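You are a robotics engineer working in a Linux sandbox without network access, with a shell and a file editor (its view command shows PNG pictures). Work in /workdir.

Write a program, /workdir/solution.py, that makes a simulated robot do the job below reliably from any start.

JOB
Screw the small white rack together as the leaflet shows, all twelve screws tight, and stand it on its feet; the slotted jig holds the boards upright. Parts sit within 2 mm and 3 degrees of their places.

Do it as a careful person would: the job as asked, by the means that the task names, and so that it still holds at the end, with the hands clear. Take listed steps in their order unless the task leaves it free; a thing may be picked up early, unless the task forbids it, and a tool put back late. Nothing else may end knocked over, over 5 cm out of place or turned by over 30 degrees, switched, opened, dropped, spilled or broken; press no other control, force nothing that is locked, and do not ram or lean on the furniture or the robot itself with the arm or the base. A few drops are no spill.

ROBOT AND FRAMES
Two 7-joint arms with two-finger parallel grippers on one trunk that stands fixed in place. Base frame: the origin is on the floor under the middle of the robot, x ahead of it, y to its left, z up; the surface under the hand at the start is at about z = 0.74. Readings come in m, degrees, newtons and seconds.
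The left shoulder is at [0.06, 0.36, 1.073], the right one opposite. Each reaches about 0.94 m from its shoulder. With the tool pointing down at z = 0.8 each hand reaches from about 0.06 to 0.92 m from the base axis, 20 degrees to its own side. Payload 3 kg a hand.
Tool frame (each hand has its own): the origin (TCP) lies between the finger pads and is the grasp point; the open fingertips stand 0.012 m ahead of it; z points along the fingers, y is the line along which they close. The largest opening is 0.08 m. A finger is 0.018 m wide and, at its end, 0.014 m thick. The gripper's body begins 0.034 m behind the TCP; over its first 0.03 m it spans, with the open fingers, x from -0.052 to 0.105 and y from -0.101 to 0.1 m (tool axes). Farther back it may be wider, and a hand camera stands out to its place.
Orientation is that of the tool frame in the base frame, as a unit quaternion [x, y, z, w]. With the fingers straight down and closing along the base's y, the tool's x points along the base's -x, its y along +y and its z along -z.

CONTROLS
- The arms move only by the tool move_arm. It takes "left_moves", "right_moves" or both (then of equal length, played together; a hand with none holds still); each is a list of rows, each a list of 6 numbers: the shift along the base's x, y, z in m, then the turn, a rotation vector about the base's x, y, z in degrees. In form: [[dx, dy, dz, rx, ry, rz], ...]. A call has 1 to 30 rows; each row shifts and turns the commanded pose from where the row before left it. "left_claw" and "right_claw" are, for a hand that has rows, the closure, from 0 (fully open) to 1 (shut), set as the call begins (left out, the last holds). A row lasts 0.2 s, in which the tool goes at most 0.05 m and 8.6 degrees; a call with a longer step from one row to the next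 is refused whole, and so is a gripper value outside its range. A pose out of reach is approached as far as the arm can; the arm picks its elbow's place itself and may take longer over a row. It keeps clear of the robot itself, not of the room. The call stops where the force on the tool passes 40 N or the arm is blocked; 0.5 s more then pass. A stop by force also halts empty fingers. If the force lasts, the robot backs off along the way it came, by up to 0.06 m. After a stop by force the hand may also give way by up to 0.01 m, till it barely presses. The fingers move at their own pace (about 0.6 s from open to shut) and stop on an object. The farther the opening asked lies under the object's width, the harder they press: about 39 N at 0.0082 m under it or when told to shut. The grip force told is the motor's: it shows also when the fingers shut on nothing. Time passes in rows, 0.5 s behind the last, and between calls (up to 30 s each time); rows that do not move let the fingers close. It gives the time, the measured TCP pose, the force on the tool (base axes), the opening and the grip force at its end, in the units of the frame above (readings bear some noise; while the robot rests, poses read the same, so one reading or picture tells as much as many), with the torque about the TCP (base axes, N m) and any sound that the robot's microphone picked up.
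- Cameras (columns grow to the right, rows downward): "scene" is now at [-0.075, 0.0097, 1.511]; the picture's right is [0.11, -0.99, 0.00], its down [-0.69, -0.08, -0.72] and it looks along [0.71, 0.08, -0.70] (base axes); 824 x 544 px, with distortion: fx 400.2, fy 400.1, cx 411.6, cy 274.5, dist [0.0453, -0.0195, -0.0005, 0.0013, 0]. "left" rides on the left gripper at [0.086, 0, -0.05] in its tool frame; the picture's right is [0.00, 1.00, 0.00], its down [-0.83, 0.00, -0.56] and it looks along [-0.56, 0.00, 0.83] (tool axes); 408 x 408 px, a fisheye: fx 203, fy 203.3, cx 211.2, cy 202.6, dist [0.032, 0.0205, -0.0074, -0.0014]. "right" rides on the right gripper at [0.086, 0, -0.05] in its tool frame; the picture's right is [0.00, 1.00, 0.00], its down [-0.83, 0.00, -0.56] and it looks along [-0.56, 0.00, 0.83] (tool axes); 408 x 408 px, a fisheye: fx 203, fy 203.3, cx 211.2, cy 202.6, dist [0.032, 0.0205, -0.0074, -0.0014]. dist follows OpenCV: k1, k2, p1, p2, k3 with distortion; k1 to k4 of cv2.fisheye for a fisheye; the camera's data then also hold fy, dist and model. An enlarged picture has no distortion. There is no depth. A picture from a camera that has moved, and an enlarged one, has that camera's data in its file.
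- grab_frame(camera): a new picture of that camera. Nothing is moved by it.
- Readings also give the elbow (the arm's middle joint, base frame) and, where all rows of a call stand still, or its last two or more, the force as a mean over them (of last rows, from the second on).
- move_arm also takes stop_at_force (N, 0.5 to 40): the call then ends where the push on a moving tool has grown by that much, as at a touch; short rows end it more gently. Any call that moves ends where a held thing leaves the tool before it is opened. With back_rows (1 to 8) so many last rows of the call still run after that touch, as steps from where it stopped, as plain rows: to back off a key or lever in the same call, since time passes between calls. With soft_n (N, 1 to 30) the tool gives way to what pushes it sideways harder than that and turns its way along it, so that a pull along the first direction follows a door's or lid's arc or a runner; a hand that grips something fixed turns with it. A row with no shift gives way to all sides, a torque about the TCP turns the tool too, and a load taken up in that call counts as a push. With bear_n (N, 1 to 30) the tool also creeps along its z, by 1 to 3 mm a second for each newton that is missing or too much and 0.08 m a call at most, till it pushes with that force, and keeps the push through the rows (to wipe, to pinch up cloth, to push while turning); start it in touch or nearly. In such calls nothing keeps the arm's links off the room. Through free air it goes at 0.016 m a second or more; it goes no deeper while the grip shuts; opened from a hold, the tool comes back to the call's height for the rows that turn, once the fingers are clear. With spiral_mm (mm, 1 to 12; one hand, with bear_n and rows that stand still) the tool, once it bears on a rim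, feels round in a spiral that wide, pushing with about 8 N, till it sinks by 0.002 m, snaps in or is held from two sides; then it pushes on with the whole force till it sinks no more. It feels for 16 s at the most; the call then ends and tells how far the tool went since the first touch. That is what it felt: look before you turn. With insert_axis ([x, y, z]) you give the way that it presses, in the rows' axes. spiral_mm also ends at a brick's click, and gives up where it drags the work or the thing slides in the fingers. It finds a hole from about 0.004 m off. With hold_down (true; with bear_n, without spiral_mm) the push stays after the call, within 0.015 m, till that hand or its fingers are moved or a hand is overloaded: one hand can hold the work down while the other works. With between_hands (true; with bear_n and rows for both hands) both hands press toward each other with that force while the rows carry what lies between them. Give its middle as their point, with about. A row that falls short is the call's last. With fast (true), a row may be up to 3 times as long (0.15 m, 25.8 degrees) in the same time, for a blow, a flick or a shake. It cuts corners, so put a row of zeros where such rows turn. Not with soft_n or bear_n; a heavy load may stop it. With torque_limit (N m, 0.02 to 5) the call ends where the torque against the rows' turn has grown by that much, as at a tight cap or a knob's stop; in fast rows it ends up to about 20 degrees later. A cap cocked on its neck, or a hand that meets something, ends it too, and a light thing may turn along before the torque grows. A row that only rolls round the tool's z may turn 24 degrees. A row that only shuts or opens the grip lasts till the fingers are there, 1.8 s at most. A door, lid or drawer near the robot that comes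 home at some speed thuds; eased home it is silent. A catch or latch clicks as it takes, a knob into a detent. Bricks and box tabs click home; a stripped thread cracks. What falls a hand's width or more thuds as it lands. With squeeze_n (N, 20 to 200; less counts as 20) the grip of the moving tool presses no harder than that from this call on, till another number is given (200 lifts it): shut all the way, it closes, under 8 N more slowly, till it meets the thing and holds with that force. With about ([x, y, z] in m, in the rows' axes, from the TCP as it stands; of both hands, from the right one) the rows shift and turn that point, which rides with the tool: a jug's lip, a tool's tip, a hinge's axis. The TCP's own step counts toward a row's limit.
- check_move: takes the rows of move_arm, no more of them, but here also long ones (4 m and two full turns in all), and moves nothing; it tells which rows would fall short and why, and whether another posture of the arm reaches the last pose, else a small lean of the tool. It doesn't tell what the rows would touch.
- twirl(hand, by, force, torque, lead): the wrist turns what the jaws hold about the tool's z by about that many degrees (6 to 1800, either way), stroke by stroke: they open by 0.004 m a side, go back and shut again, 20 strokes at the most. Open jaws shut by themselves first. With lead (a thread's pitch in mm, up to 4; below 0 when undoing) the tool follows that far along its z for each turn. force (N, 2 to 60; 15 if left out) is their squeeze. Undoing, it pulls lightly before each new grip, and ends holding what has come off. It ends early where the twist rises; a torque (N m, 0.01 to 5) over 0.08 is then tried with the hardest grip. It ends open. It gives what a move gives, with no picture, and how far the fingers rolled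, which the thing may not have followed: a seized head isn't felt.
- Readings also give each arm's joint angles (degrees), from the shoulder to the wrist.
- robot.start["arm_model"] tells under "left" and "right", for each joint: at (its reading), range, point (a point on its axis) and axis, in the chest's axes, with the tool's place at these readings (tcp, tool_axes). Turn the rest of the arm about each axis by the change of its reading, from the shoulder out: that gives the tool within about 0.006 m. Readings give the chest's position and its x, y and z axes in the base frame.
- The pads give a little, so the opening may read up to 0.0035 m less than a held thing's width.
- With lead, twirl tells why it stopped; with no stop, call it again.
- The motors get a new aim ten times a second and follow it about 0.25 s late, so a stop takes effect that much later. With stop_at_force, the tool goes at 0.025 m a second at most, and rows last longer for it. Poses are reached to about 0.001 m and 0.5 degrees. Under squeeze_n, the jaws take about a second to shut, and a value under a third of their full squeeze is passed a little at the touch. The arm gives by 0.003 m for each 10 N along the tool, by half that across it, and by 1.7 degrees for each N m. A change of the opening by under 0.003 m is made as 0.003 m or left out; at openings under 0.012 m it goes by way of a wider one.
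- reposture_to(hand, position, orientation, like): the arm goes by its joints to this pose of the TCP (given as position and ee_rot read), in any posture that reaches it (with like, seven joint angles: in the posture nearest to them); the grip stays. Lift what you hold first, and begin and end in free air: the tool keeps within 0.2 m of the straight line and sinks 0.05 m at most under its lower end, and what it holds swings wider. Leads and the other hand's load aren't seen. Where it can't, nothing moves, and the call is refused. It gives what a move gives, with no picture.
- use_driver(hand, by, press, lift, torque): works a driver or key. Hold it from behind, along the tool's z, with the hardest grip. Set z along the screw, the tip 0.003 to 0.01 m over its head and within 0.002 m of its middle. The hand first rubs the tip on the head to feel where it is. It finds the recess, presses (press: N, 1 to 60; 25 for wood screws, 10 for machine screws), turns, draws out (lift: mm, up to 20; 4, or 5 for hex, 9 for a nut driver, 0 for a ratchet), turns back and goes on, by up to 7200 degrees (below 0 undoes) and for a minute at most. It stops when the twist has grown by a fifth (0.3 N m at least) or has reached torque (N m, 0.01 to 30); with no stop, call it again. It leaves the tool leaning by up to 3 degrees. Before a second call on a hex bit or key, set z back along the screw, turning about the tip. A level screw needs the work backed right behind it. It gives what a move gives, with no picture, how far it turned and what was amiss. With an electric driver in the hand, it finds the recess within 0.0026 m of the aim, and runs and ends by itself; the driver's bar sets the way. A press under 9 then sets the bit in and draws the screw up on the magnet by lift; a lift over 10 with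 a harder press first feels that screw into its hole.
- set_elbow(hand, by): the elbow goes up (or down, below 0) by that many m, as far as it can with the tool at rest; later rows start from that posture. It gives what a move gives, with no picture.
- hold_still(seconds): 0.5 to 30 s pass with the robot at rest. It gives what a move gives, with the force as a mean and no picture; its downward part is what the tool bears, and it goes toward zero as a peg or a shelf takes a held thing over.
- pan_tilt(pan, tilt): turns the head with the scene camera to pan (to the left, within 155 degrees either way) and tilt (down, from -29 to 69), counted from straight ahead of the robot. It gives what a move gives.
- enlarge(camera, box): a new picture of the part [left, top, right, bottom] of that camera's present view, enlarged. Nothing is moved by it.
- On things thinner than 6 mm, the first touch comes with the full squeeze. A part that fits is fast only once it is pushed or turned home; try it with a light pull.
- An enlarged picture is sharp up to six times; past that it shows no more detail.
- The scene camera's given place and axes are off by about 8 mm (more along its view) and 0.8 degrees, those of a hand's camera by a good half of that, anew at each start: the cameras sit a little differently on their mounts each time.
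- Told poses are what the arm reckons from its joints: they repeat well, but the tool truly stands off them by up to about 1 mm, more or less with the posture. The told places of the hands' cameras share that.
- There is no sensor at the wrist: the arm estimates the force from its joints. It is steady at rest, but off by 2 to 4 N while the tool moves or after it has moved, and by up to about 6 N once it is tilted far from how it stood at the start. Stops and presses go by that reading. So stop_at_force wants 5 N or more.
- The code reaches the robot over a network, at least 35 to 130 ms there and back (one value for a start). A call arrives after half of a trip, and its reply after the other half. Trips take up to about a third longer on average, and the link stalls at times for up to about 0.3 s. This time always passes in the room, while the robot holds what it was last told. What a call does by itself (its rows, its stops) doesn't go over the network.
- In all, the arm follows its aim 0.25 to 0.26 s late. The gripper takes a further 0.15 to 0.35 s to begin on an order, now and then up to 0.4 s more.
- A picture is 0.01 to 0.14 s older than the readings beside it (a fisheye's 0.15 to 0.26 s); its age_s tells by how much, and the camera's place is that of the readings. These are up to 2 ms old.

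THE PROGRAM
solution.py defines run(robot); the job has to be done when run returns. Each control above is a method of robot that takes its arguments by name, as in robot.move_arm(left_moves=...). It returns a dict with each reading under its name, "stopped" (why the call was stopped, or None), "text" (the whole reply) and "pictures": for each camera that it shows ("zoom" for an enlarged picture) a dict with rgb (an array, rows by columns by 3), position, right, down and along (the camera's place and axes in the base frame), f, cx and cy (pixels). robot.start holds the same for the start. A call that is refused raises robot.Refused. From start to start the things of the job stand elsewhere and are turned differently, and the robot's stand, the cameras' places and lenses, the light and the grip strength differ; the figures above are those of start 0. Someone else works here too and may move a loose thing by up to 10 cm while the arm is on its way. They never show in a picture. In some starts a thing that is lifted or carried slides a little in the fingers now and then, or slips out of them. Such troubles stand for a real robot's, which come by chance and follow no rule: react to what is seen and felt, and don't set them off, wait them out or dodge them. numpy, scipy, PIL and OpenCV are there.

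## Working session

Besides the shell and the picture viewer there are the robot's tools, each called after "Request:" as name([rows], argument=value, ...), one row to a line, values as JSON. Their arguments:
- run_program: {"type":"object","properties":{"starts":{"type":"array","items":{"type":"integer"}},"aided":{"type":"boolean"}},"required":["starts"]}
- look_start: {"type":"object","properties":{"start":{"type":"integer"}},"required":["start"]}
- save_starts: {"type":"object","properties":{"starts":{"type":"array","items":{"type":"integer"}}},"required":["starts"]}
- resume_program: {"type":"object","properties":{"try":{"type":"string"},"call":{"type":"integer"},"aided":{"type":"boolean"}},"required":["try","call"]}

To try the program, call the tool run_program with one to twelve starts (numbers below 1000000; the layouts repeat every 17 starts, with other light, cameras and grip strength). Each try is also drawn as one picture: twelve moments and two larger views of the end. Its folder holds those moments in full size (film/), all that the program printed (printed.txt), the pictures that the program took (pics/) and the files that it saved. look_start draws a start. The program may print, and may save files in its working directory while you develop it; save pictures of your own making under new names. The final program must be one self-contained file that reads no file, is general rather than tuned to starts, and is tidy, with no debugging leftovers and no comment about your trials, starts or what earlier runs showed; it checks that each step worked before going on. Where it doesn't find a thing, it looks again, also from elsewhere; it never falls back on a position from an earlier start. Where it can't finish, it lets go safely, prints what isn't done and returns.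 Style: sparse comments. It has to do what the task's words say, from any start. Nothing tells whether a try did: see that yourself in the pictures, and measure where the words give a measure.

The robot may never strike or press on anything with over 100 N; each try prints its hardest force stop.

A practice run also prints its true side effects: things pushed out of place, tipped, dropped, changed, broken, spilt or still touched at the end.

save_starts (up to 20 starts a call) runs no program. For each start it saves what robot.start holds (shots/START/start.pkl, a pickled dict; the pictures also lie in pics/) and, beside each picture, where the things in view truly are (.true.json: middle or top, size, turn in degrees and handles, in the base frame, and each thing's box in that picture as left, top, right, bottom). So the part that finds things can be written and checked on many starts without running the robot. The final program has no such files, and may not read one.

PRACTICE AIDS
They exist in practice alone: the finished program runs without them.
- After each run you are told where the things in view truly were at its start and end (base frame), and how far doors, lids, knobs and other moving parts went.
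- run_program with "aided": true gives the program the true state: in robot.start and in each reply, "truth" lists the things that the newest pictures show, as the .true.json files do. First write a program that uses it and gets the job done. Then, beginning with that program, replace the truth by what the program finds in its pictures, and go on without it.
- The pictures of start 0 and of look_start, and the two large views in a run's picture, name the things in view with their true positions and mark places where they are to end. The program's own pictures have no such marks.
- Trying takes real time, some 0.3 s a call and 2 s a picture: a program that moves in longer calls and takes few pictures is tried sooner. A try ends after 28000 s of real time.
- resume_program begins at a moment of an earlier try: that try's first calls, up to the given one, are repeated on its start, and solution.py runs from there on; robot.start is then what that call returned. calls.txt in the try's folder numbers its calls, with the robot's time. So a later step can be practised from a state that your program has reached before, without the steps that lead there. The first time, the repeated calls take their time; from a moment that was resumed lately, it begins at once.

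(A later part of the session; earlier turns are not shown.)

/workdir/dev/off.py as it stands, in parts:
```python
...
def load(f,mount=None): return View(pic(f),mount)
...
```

```bash
cd /workdir; cat src/f_bench.py
```

```text
# ---------------------------------------------------------------- the bench

def viewpoint(target, yaw, tilt, ahead, distance):
    """The tool pose whose camera has the target `ahead` degrees before the tool's axis."""
    return Pose.holding(CAMERA.p + spin(-Y * ahead) @ Z * distance, target, attitude(yaw, tilt))


class Bench:
    """The robot, what is known of the things, and moves that keep clear of them."""

    def __init__(self, robot):
        self.robot, self.state = robot, robot.start
        self.lens = dict(robot.start['pictures'])
        self.left, self.right = Arm(self, 'left'), Arm(self, 'right')
        self.scene_fix = Pose()
        self.table, self.table_front = 0.74, 0.4
        self.things = []

    def call(self, name, **arguments):
        try:
            reply = getattr(self.robot, name)(**arguments)
        except self.robot.Refused as refusal:
            raise Trouble(f'{name} was refused: {refusal}') from None
        if 'left_position' in reply:
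            self.state = reply
        return reply

    def enlarge(self, camera, pixels, pad):
        size = np.array(self.lens[camera]['rgb'].shape[1::-1], float)
        low, high = np.clip(pixels.min(0) - pad, 0, size), np.clip(pixels.max(0) + pad, 0, size)
        half = size / 2 * np.clip(((high - low) / size).max(), 1 / 6, 1)
        middle = np.clip((low + high) / 2, half, size - half)
        box = [int(round(v)) for v in (*(middle - half), *(middle + half))]
        return self.call('enlarge', camera=camera, box=box)['pictures']['zoom']

    def scene(self, points):
        lens = self.lens['scene']
        local = (np.reshape(points, (-1, 3)) - lens['position']) @ np.c_[lens['right'], lens['down'], lens['along']]
        view = View(self.enlarge('scene', np.array([lens['cx'], lens['cy']]) + lens['f'] * local[:, :2] / local[:, 2:], 8))
        view.pose = view.pose @ self.scene_fix
        return view

    def overview(self):
        return [self.scene([(x, y, self.table + 0.04) for x in (0.5, 1.0) for y in span])
                for span in ((-0.1, 0.68), (-0.6, 0.18))]

    def obstacles(self, without=()):
        boxes = Boxes([(self.table_front - 0.01, 1.5), (-0.9, 0.9), (self.table - 0.04, self.table)])
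        for thing in self.things:
            if thing not in (*without, self.left.held, self.right.held):
                boxes += thing.solid
        return boxes

    def other(self, arm):
        return self.left if arm is self.right else self.right

    def room(self, arm, poses, boxes, width=None, start=None, spare=0.0, sway=0.0):
        """The least gap along the poses, from the joints `start` or in easy postures; -1 where the arm can't follow.

        Each pose's gap counts less its `spare`, and that of the arm's links less `sway`."""
        least, last = 1.0, start
        for pose, less in zip(poses, np.broadcast_to(spare, len(poses))):
            joints = arm.links.easy(pose) if start is None else arm.links.nearest(pose, last)
            if joints is None or last is not None and abs(joints - last).max() > 45:
                return -1.0
            last = joints
            least = min(least, (arm.hand(pose, width) + arm.links.boxes(joints).grown(sway)).gap(boxes) - less)
            if least < -0.005:
                break
        return least

    def route(self, arm, start, goal, width=None, margin=0.01, without=()):
        """Poses that lead up, across and down to the goal, as low as is clear; or None."""
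        boxes = self.obstacles(without) + self.other(arm).body()
        ends = [arm.links.easy(pose, 0) for pose in (start, goal)]
        if ends[1] is None:
            return None
        halfway = arm.links.frames((ends[0] + ends[1]) / 2)[-1] if ends[0] is not None else None
        for roomy, back, z in itertools.product((0.022, margin), (0, 0.08, 0.16),
                                                [0, *np.arange(self.table + 0.04, 1.25, 0.025)]):
            up, down = (pose.at_height(max(z, pose.p[2])) for pose in (start, goal))
            if z and z < min(start.p[2], goal.p[2]):
                continue
            way = [up, down]
            if back or halfway is not None and abs(ends[0] - ends[1])[6] > 100:
                R = halfway.R if halfway is not None else goal.R
                way.insert(1, Pose((up.p + down.p) / 2 - X * back, R))
            across = [up] + [pose for a, b in zip(way, way[1:]) for pose in a.toward(b, 0.02, 8)]
            # The arm cuts corners and sways, so the way keeps farther off things than its ends have to.
            far = np.array([min(np.dot(pose.apart(end), [1, 0.001]) for end in (start, goal)) for pose in across])
            if self.room(arm, across, boxes, width, spare=np.clip(margin + 0.3 * far, margin, max(roomy, margin))) >= 0:
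                return [pose for pose, before in zip(way + [goal], [start] + way) if max(pose.apart(before)) > 1e-4]
        return None

    def swing(self, arm, goal, margin=0.02):
        """Go by the joints, from and to as low above the ends as is clear, for a change of posture."""
        boxes = self.obstacles() + self.other(arm).body()
        for rise, drop in sorted(itertools.product(np.arange(0, 0.25, 0.04), repeat=2), key=sum):
            up, down = arm.aim + Z * rise, goal + Z * drop
            first, last = arm.links.nearest(up, arm.joints), arm.links.easy(down)
            if last is None:
                last = next(iter(arm.links.roomy(down)), None)
            if first is None or last is None:
                continue
            if all((arm.hand(arm.links.frames(joints)[-1]) + arm.links.boxes(joints)).gap(boxes) > margin
                   for joints in np.linspace(first, last, 25)):
                if rise:
                    arm.move(up)
                arm.reposture(down, last)
                return
        raise Barred(f'no clear way for the {arm.side} hand')

    def travel(self, arm, goal, width=None, margin=0.01, without=(), **options):
        arm.raise_elbow()
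        way = None if arm.flipped else self.route(arm, arm.aim, goal, max(arm.width, width or 0), margin, without)
        if way is None:
            self.swing(arm, goal)
        arm.move(*way or [goal], width=width, **options)
        if arm.told.apart(goal)[0] > 0.002:
            arm.aim = arm.told
            arm.move(goal, **options)

    def park(self, arm):
        place = Pose((0.42, 0.52 if arm is self.left else -0.44, 1.06), attitude())
        if arm.aim.apart(place)[0] > 0.01:
            self.travel(arm, place)

    def take_stance(self, arm, target, stance, width=None):
        """Bring the camera to a stance (yaw, tilt, ahead, distance, sideways) toward the target, if it can get there."""
        yaw, tilt, ahead, distance, sideways = stance
        bearing = heading(target - arm.links.shoulder) / 2
        for more in (0, 8, 16):
            pose = viewpoint(target, bearing + yaw, tilt + more, ahead, distance) + level(bearing + 90) * sideways
            if self.room(arm, [pose], self.obstacles() + self.other(arm).body(), OPEN) > 0.02:
                with contextlib.suppress(Barred):
                    self.travel(arm, pose, width, 0.02, rest=2)
                    return True
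        return False

    def survey(self, arm, target, points, stances, width=None):
        views = [arm.look(points) for stance in stances if self.take_stance(arm, target, stance, width)]
        if not views:
            raise Trouble(f'the {arm.side} camera cannot get a view')
        return views

    def touch(self, arm, place, yaw):
        """The height at which the shut fingers meet a firm surface near the place."""
        for tilt in (0, 10, 20):
            R = attitude(yaw, tilt)
            above = Pose(place + Z * (0.012 + reach_down(R)), R)
            if arm.links.easy(above - Z * 0.02) is not None:
                break
        self.travel(arm, above + Z * 0.015, width=0)
        arm.move(above, step=0.008, rest=1)
        if not arm.move(above - Z * 0.024, step=0.003, feel=True, stop_at_force=6):
            raise Trouble('nothing was felt where the frame was seen')
        height = arm.exact().p[2] - reach_down(R)
        arm.move(above + Z * 0.03)
        return height

    def calibrate(self, arm, frame):
        """Find the hand camera's true mount from the holes of a frame and a touch on it; gives the frame's pose."""
        shape = FRAMES[0]
        first = self.survey(arm, frame.p, frame.p + [(x, y, 0) for x in (-0.15, 0.15) for y in (-0.22, 0.22)],
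                            [(0, 10, 15, 0.28, 0)])
        frame = locate(LADDER, first, frame.p, (0.11, 0.11), frame.yaw, 32)[0][0]
        views = self.survey(arm, frame.p, frame(HOLES * [1.15, 1.5, 1]), [
            (0, 10, 20, 0.22, 0), (50, 10, 28, 0.26, 0), (0, 15, 20, 0.24, -0.07), (-50, 10, 28, 0.26, 0),
            (0, 15, 20, 0.24, 0.07), (0, -5, 45, 0.32, 0), (0, 25, -5, 0.32, 0), (0, 38, 5, 0.22, 0)])
        seen = [(view, marks) for view in views if (marks := hole_marks(view, shape, frame, 0.018))]
        if len(seen) < 5:
            raise Trouble('too few views of the frame to calibrate on')
        units = np.array([1e-3] * 3 + [0.1] * 3)

        def errors(change, height):
            for view, _ in seen:
                view.pose = view.tool @ CAMERA.nudged(change[:6] * units)
            moved = frame.nudged(change[6:] * units)
            return np.r_[np.concatenate([misfit(view, marks, moved) for view, marks in seen]) * 1e3,
                         change[:6] * 0.01, change[9:11] * 0.05, [(moved.p[2] - height) * 1e3] * 8 if height else []]

        fit = least_squares(errors, np.zeros(12), loss='soft_l1', f_scale=0.2, args=(None,))
        if np.percentile(abs(fit.fun), 85) > 0.9:
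            raise Trouble('the views of the frame disagree')
        middle = frame.nudged(fit.x[6:] * units).p
        height = self.touch(arm, middle, 0)
        self.note('touch', (height - middle[2]) * 1e3)
        if abs(height - middle[2]) > 0.007:
            raise Trouble('the frame is not where it was')
        fit = least_squares(errors, fit.x, loss='soft_l1', f_scale=0.2, args=(height,))
        arm.mount = CAMERA.nudged(fit.x[:6] * units)
        return frame.nudged(fit.x[6:] * units)

    def calibrate_scene(self, frame):
        """Correct the scene camera's pose by a frame whose true pose is known."""
        view = self.scene(frame(HOLES * 1.6))
        marks = hole_marks(view, FRAMES[0], locate(LADDER, [view], frame.p, (0.04, 0.04), frame.yaw, 8, 1)[0][0], 0.01)
        if marks is None or len(marks[0]) < 8:
            return
        told, units = view.pose, np.array([0.008] * 3 + [0.8] * 3)

        def errors(change):
            view.pose = told.nudged(change * units)
            return np.r_[misfit(view, marks, frame) / 3e-4, change]

        self.scene_fix = self.scene_fix.nudged(least_squares(errors, np.zeros(6), loss='soft_l1', f_scale=3).x * units)

    def persist(self, step, *arguments, tries=4):
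        """Do a step, and after a trouble do it again from where things are."""
        for attempt in range(1, tries + 1):
            try:
                return step(*arguments)
            except Trouble as trouble:
                if attempt == tries:
                    raise Failure(trouble) from None
                self.note(f'{trouble}; trying again')

    def note(self, *words):
        print(f'{self.state["t"]:6.1f}', *words, flush=True)
```

```bash
cd /workdir; cat src/b_arm.py; cat src/z_*.py | head -80
```

```text
# ---------------------------------------------------------------- the arms

JOINT_RANGE = np.array([[-164, 164], [-99, 99], [-164, 164], [38, 174], [-164, 164], [-33, 179], [-209, 119.0]])
UPPER_ARM, FOREARM, WRIST = np.array([[0.0825, 0, 0.316], [-0.0825, 0, 0.384], [-0.088, 0, 0.207]])
FINGERTIP = 0.012
SHUT, OPEN = 0.0015, 0.08
CAMERA = Pose((0.0863, 0, -0.0506), spin(-Y * 34.24) @ spin(Z * 90))
HAND = Boxes([(-0.022, 0.022), (-0.104, 0.104), (-0.07, -0.0355)],
             [(-0.029, 0.029), (-0.104, 0.104), (-0.15, -0.07)],
             [(-0.053, -0.02), (-0.018, 0.018), (-0.084, -0.044)],
             [(0.02, 0.085), (-0.009, 0.009), (-0.1, -0.068)],
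             [(-0.046, 0.046), (-0.046, 0.046), (-0.3, -0.11)]
             ) + Boxes([(-0.0135, 0.0135), (-0.0135, 0.0135), (-0.026, -0.004)]).at(CAMERA)
FINGER = Boxes([(-0.009, 0.009), (0, 0.0148), (-0.006, FINGERTIP)],
               [(-0.01, 0.01), (0, 0.02), (-0.016, -0.006)],
               [(-0.0105, 0.0105), (0, 0.026), (-0.034, -0.016)])


def fingers(width):
    middles = FINGER.c + Y * width / 2
    return Boxes.of(middles, FINGER.R, FINGER.h) + Boxes.of(middles * [1, -1, 1], FINGER.R, FINGER.h)


def reach_down(R):
    """How far the fingers reach below the TCP in this attitude."""
    return -fingers(0).at(Pose(R=R)).corners()[:, 2].min()


def turn_z(angle):
    c, s, zero = np.cos(angle), np.sin(angle), np.zeros_like(angle)
    return np.stack([c, -s, zero, s, c, zero, zero, zero, zero + 1], -1).reshape(np.shape(angle) + (3, 3))


def turn_y(angle):
    c, s, zero = np.cos(angle), np.sin(angle), np.zeros_like(angle)
    return np.stack([c, zero, s, zero, zero + 1, zero, -s, zero, c], -1).reshape(np.shape(angle) + (3, 3))


class Linkage:
    """Kinematics of one arm; sign is +1 for the right one."""

    def __init__(self, sign):
        self.sign = sign
        self.shoulder = np.array([0.06, -0.36 * sign, 1.073])

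    def frames(self, joints):
        q, s = np.radians(joints), self.sign
        upper = turn_z(s * q[0]) @ turn_y(q[1]) @ turn_z(s * q[2])
        fore = upper @ turn_y(q[3])
        last = fore @ turn_z(s * q[4]) @ turn_y(q[5])
        elbow = self.shoulder + upper @ UPPER_ARM
        wrist = elbow + fore @ FOREARM
        return (Pose(wrist, fore), Pose(wrist, fore @ turn_z(s * q[4])), Pose(wrist, last),
                Pose(wrist + last @ WRIST, last @ turn_z(s * q[6])))

    def boxes(self, joints):
        fore, tube, last, _ = self.frames(joints)
        side = sorted(self.sign * np.array([-0.06, 0.125]))
        return (Boxes([(-0.06, 0.15), (-0.08, 0.08), (-0.45, -0.22)]).at(fore)
                + Boxes([(-0.058, 0.058), side, (-0.24, 0.04)], [(-0.04, 0.04), side, (0.04, 0.055)]).at(tube)
                + Boxes([(-0.09, 0.05), (-0.05, 0.05), (-0.05, 0.055)]).at(last))

    def postures(self, pose, margin=4):
        """All joint sets that reach the pose, one for each step of the last joint."""
        s, q7 = self.sign, np.radians(np.arange(-208, 119, 1.0))
        last = pose.R @ turn_z(-s * q7)
        back = np.einsum('nij,ni->nj', last, self.shoulder - pose.p + last @ WRIST)
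        a, b = np.linalg.norm(UPPER_ARM), np.linalg.norm(FOREARM)
        cosine = ((back * back).sum(1) - a * a - b * b) / (2 * a * b)
        q4 = np.arccos(np.clip(cosine, -1, 1)) + np.arcsin(UPPER_ARM[0] / a) - np.arcsin(FOREARM[0] / b)
        seen = -FOREARM - turn_y(-q4) @ UPPER_ARM
        share = seen[:, 2] / np.hypot(back[:, 0], back[:, 2])
        good = (abs(cosine) < 1) & (abs(share) < 1)
        q7, last, back, q4, seen, share = (v[good] for v in (q7, last, back, q4, seen, share))
        found = []
        for branch in (1, -1):
            q6 = np.arctan2(-back[:, 0], back[:, 2]) + branch * np.arccos(share)
            u = np.einsum('nij,nj->ni', turn_y(q6), back)
            q5 = np.arctan2(seen[:, 1], seen[:, 0]) - np.arctan2(u[:, 1], u[:, 0])
            upper = last @ turn_y(-q6) @ turn_z(-q5) @ turn_y(-q4)
            for e in (1, -1):
                found.append(np.c_[s * np.arctan2(e * upper[:, 1, 2], e * upper[:, 0, 2]),
                                   e * np.arccos(np.clip(upper[:, 2, 2], -1, 1)),
                                   s * np.arctan2(e * upper[:, 2, 1], -e * upper[:, 2, 0]), q4, s * q5, q6, q7])
        joints = np.degrees(np.vstack(found))
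        joints[:, :6] = wrap(joints[:, :6])
        return joints[((joints > JOINT_RANGE[:, 0] + margin) & (joints < JOINT_RANGE[:, 1] - margin)).all(1)]

    def easy(self, pose, margin=4):
        """The posture with the elbow up and the wrist unflipped, or None."""
        joints = self.postures(pose, margin)
        # With the upper arm upright, the first joint can stand in for the third.
        twist = np.radians(joints[:, 2])
        upright = (abs(joints[:, 1] * np.sin(twist)) < 0.6) & (abs(joints[:, 1]) < 5)
        joints[upright, :3] = np.c_[wrap(joints[:, 0] + joints[:, 2]), joints[:, 1] * np.cos(twist), 0 * twist][upright]
        joints = joints[(abs(joints[:, 4]) < 75) & (abs(joints[:, 2]) < 50) & (abs(joints[:, 0]) < 75)]
        return joints[(joints[:, 2] ** 2 + 0.1 * joints[:, 4] ** 2).argmin()] if len(joints) else None

    def roomy(self, pose):
        """Postures far from the joints' limits and from a straight wrist, the best first."""
        joints = self.postures(pose)
        slack = np.minimum(joints - JOINT_RANGE[:, 0], JOINT_RANGE[:, 1] - joints)
        cost = ((np.maximum(30 - slack, 0) ** 2).sum(1) + np.maximum(30 - joints[:, 5], 0) ** 2
                + 0.1 * joints[:, 2] ** 2 + 0.05 * joints[:, 0] ** 2)
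        return joints[cost.argsort()]

    def nearest(self, pose, start):
        joints = self.postures(pose, 1)
        return joints[((joints - start) ** 2).sum(1).argmin()] if len(joints) else None


class Arm:
    def __init__(self, bench, side):
        self.bench, self.side = bench, side
        self.links = Linkage(1 if side == 'right' else -1)
        self.mount = CAMERA
        self.held, self.grip, self.held_width, self.taken = None, Pose(), 0.0, Pose()
        self.offset = np.zeros(3)
        self.aim = self.told

    def reading(self, name):
        return self.bench.state[f'{self.side}_{name}']

    @property
    def told(self):
        return Pose(self.offset + self.reading('position'), Rotation.from_quat(self.reading('ee_rot')).as_matrix())

    @property
    def joints(self):
        return np.array(self.reading('joint angles'))

    @property
    def flipped(self):
        return abs(self.joints[4]) > 85 or abs(self.joints[2]) > 60

    @property
    def width(self):
        return self.reading('grip_width')

    @property
    def force(self):
        return np.array(self.reading('ft_force'))

    def hand(self, pose, width=None, load=True):
        load = self.held.shape.solid.at(self.grip) if self.held and load else Boxes()
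        return (HAND + fingers(self.width if width is None else width) + load).at(pose)

    def carrying(self, pose):
        """The tool pose that puts the held thing at a pose."""
        return pose @ self.grip.inverse()

    def check_hold(self):
        """Keep the held thing's pose up to date; one that has slipped out is taken to have dropped straight down."""
        thing = self.held
        if thing:
            thing.pose = self.told @ self.grip
            if self.width < 0.55 * self.held_width:
                self.held, thing.pose = None, Pose(thing.pose.p, self.taken.R).at_height(self.taken.p[2])
                raise Lost(f'the {thing.shape.name} slipped from the {self.side} hand')

    def hold(self, thing, tool):
        self.held, self.grip, self.held_width, self.taken = thing, tool.inverse() @ thing.pose, self.width, thing.pose

    def take(self, thing, width):
        """Shut the fingers on a thing that is so wide."""
        opening = self.width
        for rest in (1, 5):
            self.move(width=0, rest=rest, squeeze_n=200)
            if -0.004 < self.width - width < 0.002:
                return self.hold(thing, self.told)
        missed = Trouble(f'the fingers missed the {thing.shape.name} (opening {self.width * 1000:.1f} mm)')
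        self.move(width=opening, rest=5)
        self.back_off(-self.aim.R[:, 2] * 0.05, step=0.012)
        raise missed

    def release(self, width):
        self.check_hold()
        self.held = None
        self.move(width=width)

    def body(self):
        return self.hand(self.told) + self.links.boxes(self.joints)

    def move(self, *poses, width=None, step=0.045, turn=8.0, rest=0, about=(0, 0, 0), feel=False, **options):
        """Go through the poses. With `feel`, a stop is told instead of raised."""
        path = [self.aim]
        for pose in poses:
            path += path[-1].toward(pose, step, turn, about)
        rows = [[*map(float, b.p - a.p), *map(float, spin_of(b.R @ a.R.T))] for a, b in zip(path, path[1:])]
        rows += [[0.0] * 6] * max(rest, 0 if rows else 1)
        if width is not None:
            options[f'{self.side}_claw'] = float(np.clip(1 - width / OPEN, 0, 1))
        for first in range(0, len(rows), 30):
            stopped = self.bench.call('move_arm', **{f'{self.side}_moves': rows[first:first + 30]}, **options)['stopped']
            self.aim = self.told if stopped or 'bear_n' in options else path[min(first + 30, len(path) - 1)]
            self.check_hold()
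            if stopped:
                if feel:
                    return stopped
                raise Bump(stopped)
        distance, angle = self.aim.apart(self.told)
        if not feel and (distance > 0.012 or angle > 5):
            self.aim = self.told
            raise Bump(f'the {self.side} arm fell short by {distance * 1000:.0f} mm, {angle:.0f} degrees')
        return None

    def settle(self, goal, about=(0, 0, 0), tries=2):
        """Close in on a pose by the steady camera data; the arm goes in steps of 1 mm and half a degree."""
        for _ in range(tries):
            now = self.exact()
            twist = whole_steps(spin_of(goal.R @ now.R.T), 0.5)
            shift = whole_steps(goal(about) - now.turned(spin(twist))(about), 0.001)
            if not twist.any() and not shift.any():
                return
            self.move(self.aim.turned(spin(twist)) + shift, step=0.01, rest=2)

    def back_off(self, shift, **options):
        """Leave a contact, where the commanded pose has run ahead of the tool."""
        self.move(self.aim + shift, feel=True, **options)
        self.aim = self.told

    def raise_elbow(self):
        """A wrist that straightens flips over unless the elbow is up."""
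        easy = self.links.easy(self.aim)
        if easy is not None and abs(self.joints - easy)[[2, 4]].min() > 10:
            before = self.joints
            self.bench.call('set_elbow', hand=self.side, by=0.3)
            self.bench.note('elbow', before, self.joints, easy, (self.told.p - self.aim.p) * 1e3)
            self.check_hold()

    def reposture(self, pose, joints):
        reply = self.bench.call('reposture_to', hand=self.side, position=(pose.p - self.offset).tolist(),
                                orientation=Rotation.from_matrix(pose.R).as_quat().tolist(), like=joints.tolist())
        self.aim = self.told
        self.check_hold()
        if reply['stopped']:
            raise Bump(reply['stopped'])

    def look(self, points, pad=8):
        """An enlarged picture of the hand camera that takes in the points."""
        lens = self.bench.lens[self.side]
        local = (self.told @ self.mount).local(np.reshape(points, (-1, 3)))
        radius = np.hypot(local[:, 0], local[:, 1]) + 1e-9
        angle = np.minimum(np.arctan2(radius, local[:, 2]), 1.2)
        angle *= 1 + sum(k * angle ** (2 * n + 2) for n, k in enumerate(lens['dist']))
        pixels = np.array([lens['cx'], lens['cy']]) + lens['f'] * local[:, :2] * (angle / radius)[:, None]
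        view = View(self.bench.enlarge(self.side, pixels, pad), self.mount)
        self.offset += view.tool.p - self.told.p
        return view

    def exact(self):
        """The tool's pose by the camera's data, which are steadier than the readings."""
        return self.look(self.told(Z * FINGERTIP)).toolcat: 'src/z_*.py': No such file or directory
```

```bash
cd /workdir; python3 - <<'E'
import pickle,numpy as np
np.set_printoptions(precision=4,suppress=True,linewidth=200)
L=pickle.load(open('runs/051_start76/log.pkl','rb'))
print(L[0].keys())
for l in L:
    if 1120<=l['n']<=1166:
        print(l['n'],l['tag'],[(t['name'],t['centre'],t.get('yaw')) for t in l['truth'] or [] if 'size' in t and ('ladder' in t['name'] or 'jig' in t['name'] or 'board' in t['name'] or 'shelf' in t['name'])])
E
ls runs/051_start76 | head -20
```

```text
dict_keys(['tag', 'cam', 'n', 'truth', 't', 'mount', 'things', 'width'])
1122 s11 [('small ladder frame', [0.611, -0.011, 0.747], -90.0), ('small shelf board', [0.611, -0.091, 0.839], 90.0), ('small shelf board', [0.611, 0.009, 0.839], 89.0), ('small shelf board', [0.611, 0.109, 0.839], 90.0), ('small ladder frame', [0.612, -0.009, 0.931], -91.0), ('slotted jig', [0.797, 0.008, 0.76], -89.0), ('shelf board insert', [0.732, 0.313, 0.755], -91.0)]
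1123 s11 [('small ladder frame', [0.611, -0.011, 0.747], -90.0), ('small shelf board', [0.611, -0.091, 0.839], 90.0), ('small shelf board', [0.611, 0.009, 0.839], 89.0), ('small shelf board', [0.611, 0.109, 0.839], 90.0), ('small ladder frame', [0.612, -0.009, 0.931], -91.0), ('slotted jig', [0.797, 0.008, 0.76], -89.0), ('shelf board insert', [0.732, 0.313, 0.755], -91.0)]
1124 s11 [('small ladder frame', [0.611, -0.011, 0.747], -90.0), ('small shelf board', [0.611, -0.091, 0.839], 90.0), ('small shelf board', [0.611, 0.009, 0.839], 89.0), ('small shelf board', [0.611, 0.109, 0.839], 90.0), ('small ladder frame', [0.612, -0.009, 0.931], -91.0), ('slotted jig', [0.797, 0.008, 0.76], -89.0), ('shelf board insert', [0.732, 0.313, 0.755], -91.0)]
1126 s11 [('small ladder frame', [0.611, -0.011, 0.747], -90.0), ('small shelf board', [0.611, -0.091, 0.839], 90.0), ('small shelf board', [0.611, 0.009, 0.839], 89.0), ('small shelf board', [0.611, 0.109, 0.839], 90.0), ('small ladder frame', [0.612, -0.009, 0.931], -91.0), ('slotted jig', [0.797, 0.008, 0.76], -89.0), ('shelf board insert', [0.732, 0.313, 0.755], -91.0)]
1135 s11 [('small ladder frame', [0.611, -0.011, 0.747], -90.0), ('small shelf board', [0.611, -0.091, 0.839], 90.0), ('small shelf board', [0.611, 0.009, 0.839], 89.0), ('small shelf board', [0.611, 0.109, 0.839], 90.0), ('small ladder frame', [0.612, -0.009, 0.931], -91.0), ('shelf board insert', [0.732, 0.313, 0.755], -91.0)]
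1137 s11 [('small ladder frame', [0.611, -0.011, 0.747], -90.0), ('small shelf board', [0.611, -0.091, 0.839], 90.0), ('small shelf board', [0.611, 0.009, 0.839], 89.0), ('small shelf board', [0.611, 0.109, 0.839], 90.0), ('small ladder frame', [0.612, -0.009, 0.931], -91.0), ('shelf board insert', [0.732, 0.313, 0.755], -91.0), ('slotted jig', [0.797, 0.008, 0.76], -89.0)]
1148 s11 [('small ladder frame', [0.611, -0.011, 0.747], -90.0), ('small shelf board', [0.611, -0.091, 0.839], 90.0), ('small shelf board', [0.611, 0.009, 0.839], 89.0), ('small shelf board', [0.611, 0.109, 0.839], 90.0), ('small ladder frame', [0.615, -0.007, 0.931], -92.0), ('slotted jig', [0.797, 0.008, 0.76], -89.0), ('shelf board insert', [0.732, 0.313, 0.755], -91.0)]
1151 s11 [('small ladder frame', [0.611, -0.011, 0.747], -90.0), ('small shelf board', [0.611, -0.091, 0.839], 90.0), ('small shelf board', [0.611, 0.009, 0.839], 89.0), ('small shelf board', [0.611, 0.109, 0.839], 90.0), ('small ladder frame', [0.615, -0.007, 0.931], -92.0), ('slotted jig', [0.797, 0.008, 0.76], -89.0), ('shelf board insert', [0.732, 0.313, 0.755], -91.0)]
1153 s11 [('small ladder frame', [0.611, -0.011, 0.747], -90.0), ('small shelf board', [0.611, -0.091, 0.839], 90.0), ('small shelf board', [0.611, 0.009, 0.839], 89.0), ('small shelf board', [0.611, 0.109, 0.839], 90.0), ('small ladder frame', [0.615, -0.007, 0.931], -92.0), ('slotted jig', [0.797, 0.008, 0.76], -89.0), ('shelf board insert', [0.732, 0.313, 0.755], -91.0)]
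1164 s11 [('small ladder frame', [0.611, -0.011, 0.747], -90.0), ('small shelf board', [0.611, -0.091, 0.839], 90.0), ('small shelf board', [0.611, 0.009, 0.839], 89.0), ('small shelf board', [0.611, 0.109, 0.839], 90.0), ('small ladder frame', [0.615, -0.007, 0.931], -92.0), ('slotted jig', [0.797, 0.008, 0.76], -89.0), ('shelf board insert', [0.732, 0.313, 0.755], -91.0)]
1165 s11 [('small ladder frame', [0.611, -0.011, 0.747], -90.0), ('small shelf board', [0.611, -0.091, 0.839], 90.0), ('small shelf board', [0.611, 0.009, 0.839], 89.0), ('small shelf board', [0.611, 0.109, 0.839], 90.0), ('small ladder frame', [0.615, -0.007, 0.931], -92.0), ('slotted jig', [0.797, 0.008, 0.76], -89.0), ('shelf board insert', [0.732, 0.313, 0.755], -91.0)]
1166 s11 [('small ladder frame', [0.611, -0.011, 0.747], -90.0), ('small shelf board', [0.611, -0.091, 0.839], 90.0), ('small shelf board', [0.611, 0.009, 0.839], 89.0), ('small shelf board', [0.611, 0.109, 0.839], 90.0), ('small ladder frame', [0.615, -0.007, 0.931], -92.0), ('slotted jig', [0.797, 0.008, 0.76], -89.0), ('shelf board insert', [0.732, 0.313, 0.755], -91.0)]
calls.txt
ck_1.pkl
ck_10.pkl
ck_11.pkl
ck_2.pkl
ck_3.pkl
ck_4.pkl
ck_5.pkl
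ck_6.pkl
ck_7.pkl
ck_8.pkl
ck_9.pkl
film
film.png
log.pkl
notes.txt
pics
printed.txt
solution.py
```

```bash
cd /workdir; cat dev/off.py | head -70; cat dev/fake.py; cat src/d_shapes.py | sed -n 1,125p
```

```text
import sys,glob,json,pickle,time,os
src=''.join(open(f).read() for f in sorted(glob.glob('/workdir/src/[a-y]_*.py')))
open('/tmp/built.py','w').write(src); exec(compile(src,'/tmp/built.py','exec'))
np.set_printoptions(precision=4,suppress=True,linewidth=170)
def pic(f):
    z=json.load(open(f[:-4]+'.json')); z['rgb']=cv2.imread(f)[:,:,::-1].copy(); return z
def load(f,mount=None): return View(pic(f),mount)
def bgr(log,gain=1): return np.clip((np.exp(log)-12)*gain,0,255).astype(np.uint8)[:,:,::-1].copy()
def tile(ims,cols,out='/tmp/a.png',sc=1):
    ims=[cv2.cvtColor(i,cv2.COLOR_GRAY2BGR) if i.ndim==2 else i for i in ims]
    if sc!=1: ims=[cv2.resize(i,None,fx=sc,fy=sc,interpolation=cv2.INTER_AREA if sc<1 else cv2.INTER_CUBIC) for i in ims]
    H=max(i.shape[0] for i in ims); W=max(i.shape[1] for i in ims); M=np.zeros((-(-len(ims)//cols)*H,cols*W,3),np.uint8)
    for k,i in enumerate(ims): M[k//cols*H:k//cols*H+i.shape[0],k%cols*W:k%cols*W+i.shape[1]]=i
    cv2.imwrite(out,M)
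def truth(layout):
    T={}
    for c in('scene','left','right'):
        for t in json.load(open(f'/workdir/shots/{layout}/pics/000_{c}.true.json'))['things']: T[(t['name'],tuple(t['centre']))]=t
    return list(T.values())
def draw(im,v,segs,col=(0,255,0)):
    for s in segs:
        a,b=v.project(np.array(s[:2]))*8
        if max(abs(a).max(),abs(b).max())<1e6: cv2.line(im,tuple(int(x) for x in a),tuple(int(x) for x in b),col,1,cv2.LINE_AA,3)
    return im
exec(open('/workdir/dev/rec.py').read())
class _Dummy:
    start={}; Refused=Exception
def ck(f): return restore(_Dummy(),open(f,'rb').read())
def runviews(run,keep=lambda l:True):
    """[(log entry, View)] of a run folder"""
    L=pickle.load(open(f'{run}/log.pkl','rb')); fs=sorted(glob.glob(f'{run}/pics/*zoom.png'),key=lambda f:int(os.path.basename(f).split('_')[0]))
    fs=fs[-len(L):] if len(fs)>len(L) else fs; out=[]
    for l,f in zip(L,fs):
        if not keep(l): continue
        if l['cam']=='scene': v=load(f); v.pose=v.pose@Pose(**l['mount'])
        else: v=load(f,Pose(**l['mount']))
        l['file']=f; out.append((l,v))
    return out
exec(open('/workdir/dev/off.py').read())
Bench.note=lambda s,*a:print('   ',*[str(x)[:70] for x in a])
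class Fake:
    """kinematic stand-in, for smoke tests only"""
    class Refused(Exception): pass
    def __init__(s,j):
        s.j=j; s.st=dict(j.state); s.pose={a.side:a.told for a in(j.left,j.right)}; s.next_width=[]; s.stop=None; s.n=0; s.log=[]
        for a in(j.left,j.right): a.offset=np.zeros(3); s.put(a.side,s.pose[a.side])
        j.state=dict(s.st)
    def put(s,side,p,q=None):
        a=getattr(s.j,side); s.pose[side]=p
        s.st[side+'_position']=p.p.tolist(); s.st[side+'_ee_rot']=Rotation.from_matrix(p.R).as_quat().tolist()
        if q is None:
            old=np.array(s.st[side+'_joint angles']); q=a.links.easy(p,0) if abs(old[4])<85 else None
            if q is None: q=a.links.nearest(p,old)
        if q is None: print('UNREACHABLE',side,p.p)
        else: s.st[side+'_joint angles']=list(q)
    def reply(s,stopped=None): return dict(s.st,stopped=stopped)
    def move_arm(s,**k):
        side='left' if 'left_moves' in k else 'right'; p=s.pose[side]; stopped=None
        for r in k[side+'_moves']:
            assert np.linalg.norm(r[:3])<=0.05 and np.linalg.norm(r[3:])<=8.6,r
            n=Pose(p.p+r[:3],spin(r[3:])@p.R)
            if 'stop_at_force' in k and s.stop and s.stop(side,n): stopped='touch'; break
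            p=n
        s.put(side,p); s.st['t']+=0.2*len(k[side+'_moves'])+0.5
        if side+'_claw' in k:
            w=(1-k[side+'_claw'])*0.08
            s.st[side+'_grip_width']=max(w,s.next_width.pop(0)) if w==0 and s.next_width else w
        return s.reply(stopped)
    def set_elbow(s,**k): return s.reply()
    def reposture_to(s,hand,position,orientation,like):
        print('    reposture',np.round(like)); s.put(hand,Pose(position,Rotation.from_quat(orientation).as_matrix()),like); return s.reply()
    def enlarge(s,camera,box):
        c=s.pose[camera]@CAMERA if camera!='scene' else Pose((0,0,1.5),attitude(0,45,90))
        return dict(pictures=dict(zoom=dict(rgb=np.full((408,408,3),128,np.uint8),f=600,cx=204,cy=204,position=c.p,right=c.R[:,0],down=c.R[:,1],along=c.R[:,2])))
def fake(f):
    j=ck(f); j.robot=Fake(j); j.left.aim,j.right.aim=j.left.told,j.right.told
    for a in(j.left,j.right): a.__dict__.setdefault('taken',Pose())
    for k,v in dict(offered=False,mirages=[],frame_moved=False).items(): j.__dict__.setdefault(k,v)
    return j
_measure=Workshop.measure
def measure(self,thing,pose,views,free,reach,*a,**k):
    _measure(self,thing,pose,views,free,reach,*a,**k); return 100,pose
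Workshop.measure=measure


# ---------------------------------------------------------------- the things

THICK = 0.014
BOARD_LENGTH, BOARD_WIDTH = 0.17, 0.095
PITCH = 0.1
JIG_HEIGHT, SLOT_DEPTH, SLOT_RIM = 0.04, 0.032, 0.0176
CLEATS = 0.018
PLATE, BLOCK, STAND = 0.008, 0.028, 0.07
DRIVER_HOLE = np.array([0.093, 0.045, PLATE])
HAND_DRIVER = Boxes([(0.088, 0.098), (-0.05, -0.04), (STAND, 0.1)], [(0.08, 0.107), (-0.058, -0.032), (0.095, 0.12)],
                    [(0.076, 0.112), (-0.063, -0.027), (0.115, 0.202)])
SCREW_LENGTH, HEAD_RADIUS, SHANK_RADIUS = 0.03, 0.00385, 0.00175
COUNTERSINK, PILOT = 0.0042, 0.0015
HOLES = np.array([(u, v, 0) for u in (-PITCH, 0, PITCH) for v in (-0.028, 0.028)])


def loop(corners, z=0.0, closed=True):
    """Edges on an upward face, in the form of Boxes.edges."""
    corners = [np.array([*c, z]) for c in corners]
    return np.array([[a, b, Z, Z] for a, b in zip(corners, corners[1:] + corners[:closed])])


def line(a, b):
    return loop([a, b], closed=False)


def rectangle(x, y, z=0.0):
    return loop([(x[0], y[0]), (x[1], y[0]), (x[1], y[1]), (x[0], y[1])], z)


class Shape:
    """solid: for clearance; outline and stripes (light or dark): to search by; edges and holes: to measure by."""

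    def __init__(self, name, solid, outline=np.zeros((0, 4, 3)), edges=None, stripes=None, holes=(), radius=0.0):
        self.name, self.solid, self.outline, self.edges = name, solid, outline, edges
        self.holes, self.radius = np.reshape(holes, (-1, 3)), radius
        self.cues = [('edge', outline[:, :2])] + [(kind, lines[:, :2]) for kind, lines in (stripes or {}).items()]
        if len(holes):
            self.cues.append(('spot', np.stack([self.holes, self.holes + X * 1e-3], 1)))


class Thing:
    def __init__(self, shape, pose):
        self.shape, self.pose = shape, pose

    @property
    def solid(self):
        return self.shape.solid.at(self.pose)

    def corners(self, margin=0.01):
        return self.solid.grown(margin).corners()


def frame_shape(name, hand):
    """Origin on the outer face over the middle rung, x toward the top; the round corner is at y of sign `hand`."""
    def rail(inset):
        side, top, radius = 0.0625 - inset, 0.175 - inset, 0.05 - inset
        arc = [(0.125 + radius * np.sin(a), hand * (0.0125 + radius * np.cos(a))) for a in np.linspace(0, np.pi / 2, 7)]
        return loop([(-0.132, hand * side), *arc, (top, -hand * side), (-0.132, -hand * side)], closed=False)

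    rungs = [line((u + side, -0.0485), (u + side, 0.0485)) for u in (-PITCH, 0, PITCH) for side in (-0.008, 0.008)]
    outline = np.vstack([rail(0), rail(THICK), *rungs])
    depth = (-THICK, 0)
    solid = Boxes([(-0.135, 0.175), (0.0485, 0.0625), depth], [(-0.135, 0.175), (-0.0625, -0.0485), depth],
                  [(0.135, 0.175), (-0.0625, 0.0625), depth],
                  *([(u - 0.008, u + 0.008), (-0.0485, 0.0485), depth] for u in (-PITCH, 0, PITCH)))
    return Shape(name, solid, outline, outline, {'light': rail(THICK / 2)}, HOLES, COUNTERSINK)


def board_shape(name, places):
    """Boards on their long edge, origin in the middle, x along them."""
    length, top = (-BOARD_LENGTH / 2, BOARD_LENGTH / 2), BOARD_WIDTH / 2
    across = [(y - THICK / 2, y + THICK / 2) for y in places]
    solid = Boxes(*([length, y, (-top, top)] for y in across))
    tops = np.vstack([loop([(length[0], y), (length[1], y)], top, False) for y in places])
    return Shape(name, solid, np.vstack([rectangle(length, y, top) for y in across]), solid.edges(), {'light': tops})


def shelves_shape():
    """The standing boards in the axes of a frame on them, origin in the middle of their upper ends."""
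    across, wide = [(u - THICK / 2, u + THICK / 2) for u in (-PITCH, 0, PITCH)], (-BOARD_WIDTH / 2, BOARD_WIDTH / 2)
    edges = Boxes(*([u, wide, (-0.08, 0)] for u in across)).edges()
    shape = Shape('boards', Boxes(*([u, wide, (-BOARD_LENGTH, 0)] for u in across)),
                  np.vstack([rectangle(u, wide) for u in across]), edges[edges[:, :2, 2].max(1) > -0.01])
    shape.holes, shape.radius = HOLES, PILOT
    return shape


def jig_shape():
    """Origin in the middle of the top, slots along x."""
    solid = Boxes([(-0.06, 0.06), (-0.135, 0.135), (-JIG_HEIGHT, 0)])
    slots = np.vstack([rectangle((-0.049, 0.049), (y - 0.0085, y + 0.0085)) for y in (-PITCH, 0, PITCH)])
    shade = np.vstack([line((-0.045, y), (0.045, y)) for y in (-PITCH, 0, PITCH)])
    outline = np.vstack([rectangle((-0.06, 0.06), (-0.135, 0.135)), slots])
    return Shape('jig', solid, outline, outline, {'dark': shade})


def holder_shape():
    """Origin on the table under the middle, x toward the drivers."""
    block, stand = [(-0.1375, -0.0025), (-0.09, 0.09)], [(0.061, 0.125), (-0.08, 0.08)]
    solid = Boxes([(-0.145, 0.145), (-0.09, 0.09), (0, PLATE)], [*block, (PLATE, BLOCK)], [*stand, (PLATE, STAND)])
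    holes = [(-0.07 + 0.045 * i, 0.045 * j, BLOCK) for i in (-1, 0, 1) for j in (-1.5, -0.5, 0.5, 1.5)]
    around = np.array([-0.005, 0.005])
    return Shape('holder', solid, np.vstack([rectangle(*block, BLOCK), rectangle(*stand, STAND)]), solid.edges(),
                 {'orange': rectangle(DRIVER_HOLE[0] + around, DRIVER_HOLE[1] + around, 0.17)}, holes, 0.00225)


def driver_shape():
    """The electric driver, origin at the tip of its bit, z toward the handle."""
    body = Boxes([(-0.021, 0.021), (-0.021, 0.021), (0.112, 0.22)])
    way_bar = Boxes([(-0.033, 0.022), (-0.008, 0.008), (0.094, 0.111)])
    solid = body + way_bar + Boxes([(-0.017, 0.017)] * 2 + [(0.084, 0.112)], [(-0.004, 0.004)] * 2 + [(0, 0.084)])
    return Shape('driver', solid, rectangle((-0.021, 0.021), (-0.021, 0.021), 0.22), body.edges(),
                 {'orange': rectangle((-0.012, 0.012), (-0.012, 0.012), 0.22)})


FRAMES = frame_shape('first frame', -1), frame_shape('second frame', 1)
BOARD, BOARDS = board_shape('board', [0]), board_shape('boards', [-0.05, 0, 0.05])
SHELVES, JIG, HOLDER, DRIVER = shelves_shape(), jig_shape(), holder_shape(), driver_shape()
SCREW = Shape('screw', Boxes([(-HEAD_RADIUS, HEAD_RADIUS)] * 2 + [(-0.003, 0)],
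                             [(-SHANK_RADIUS, SHANK_RADIUS)] * 2 + [(-SCREW_LENGTH, -0.003)]))
LADDER = Shape('frame', Boxes(), FRAMES[0].outline[abs(FRAMES[0].outline[:, :2, 0]).max(1) < 0.135], None,
               {'light': np.vstack([line((-0.13, v), (0.13, v)) for v in (-0.0555, 0.0555)])}, HOLES)
```

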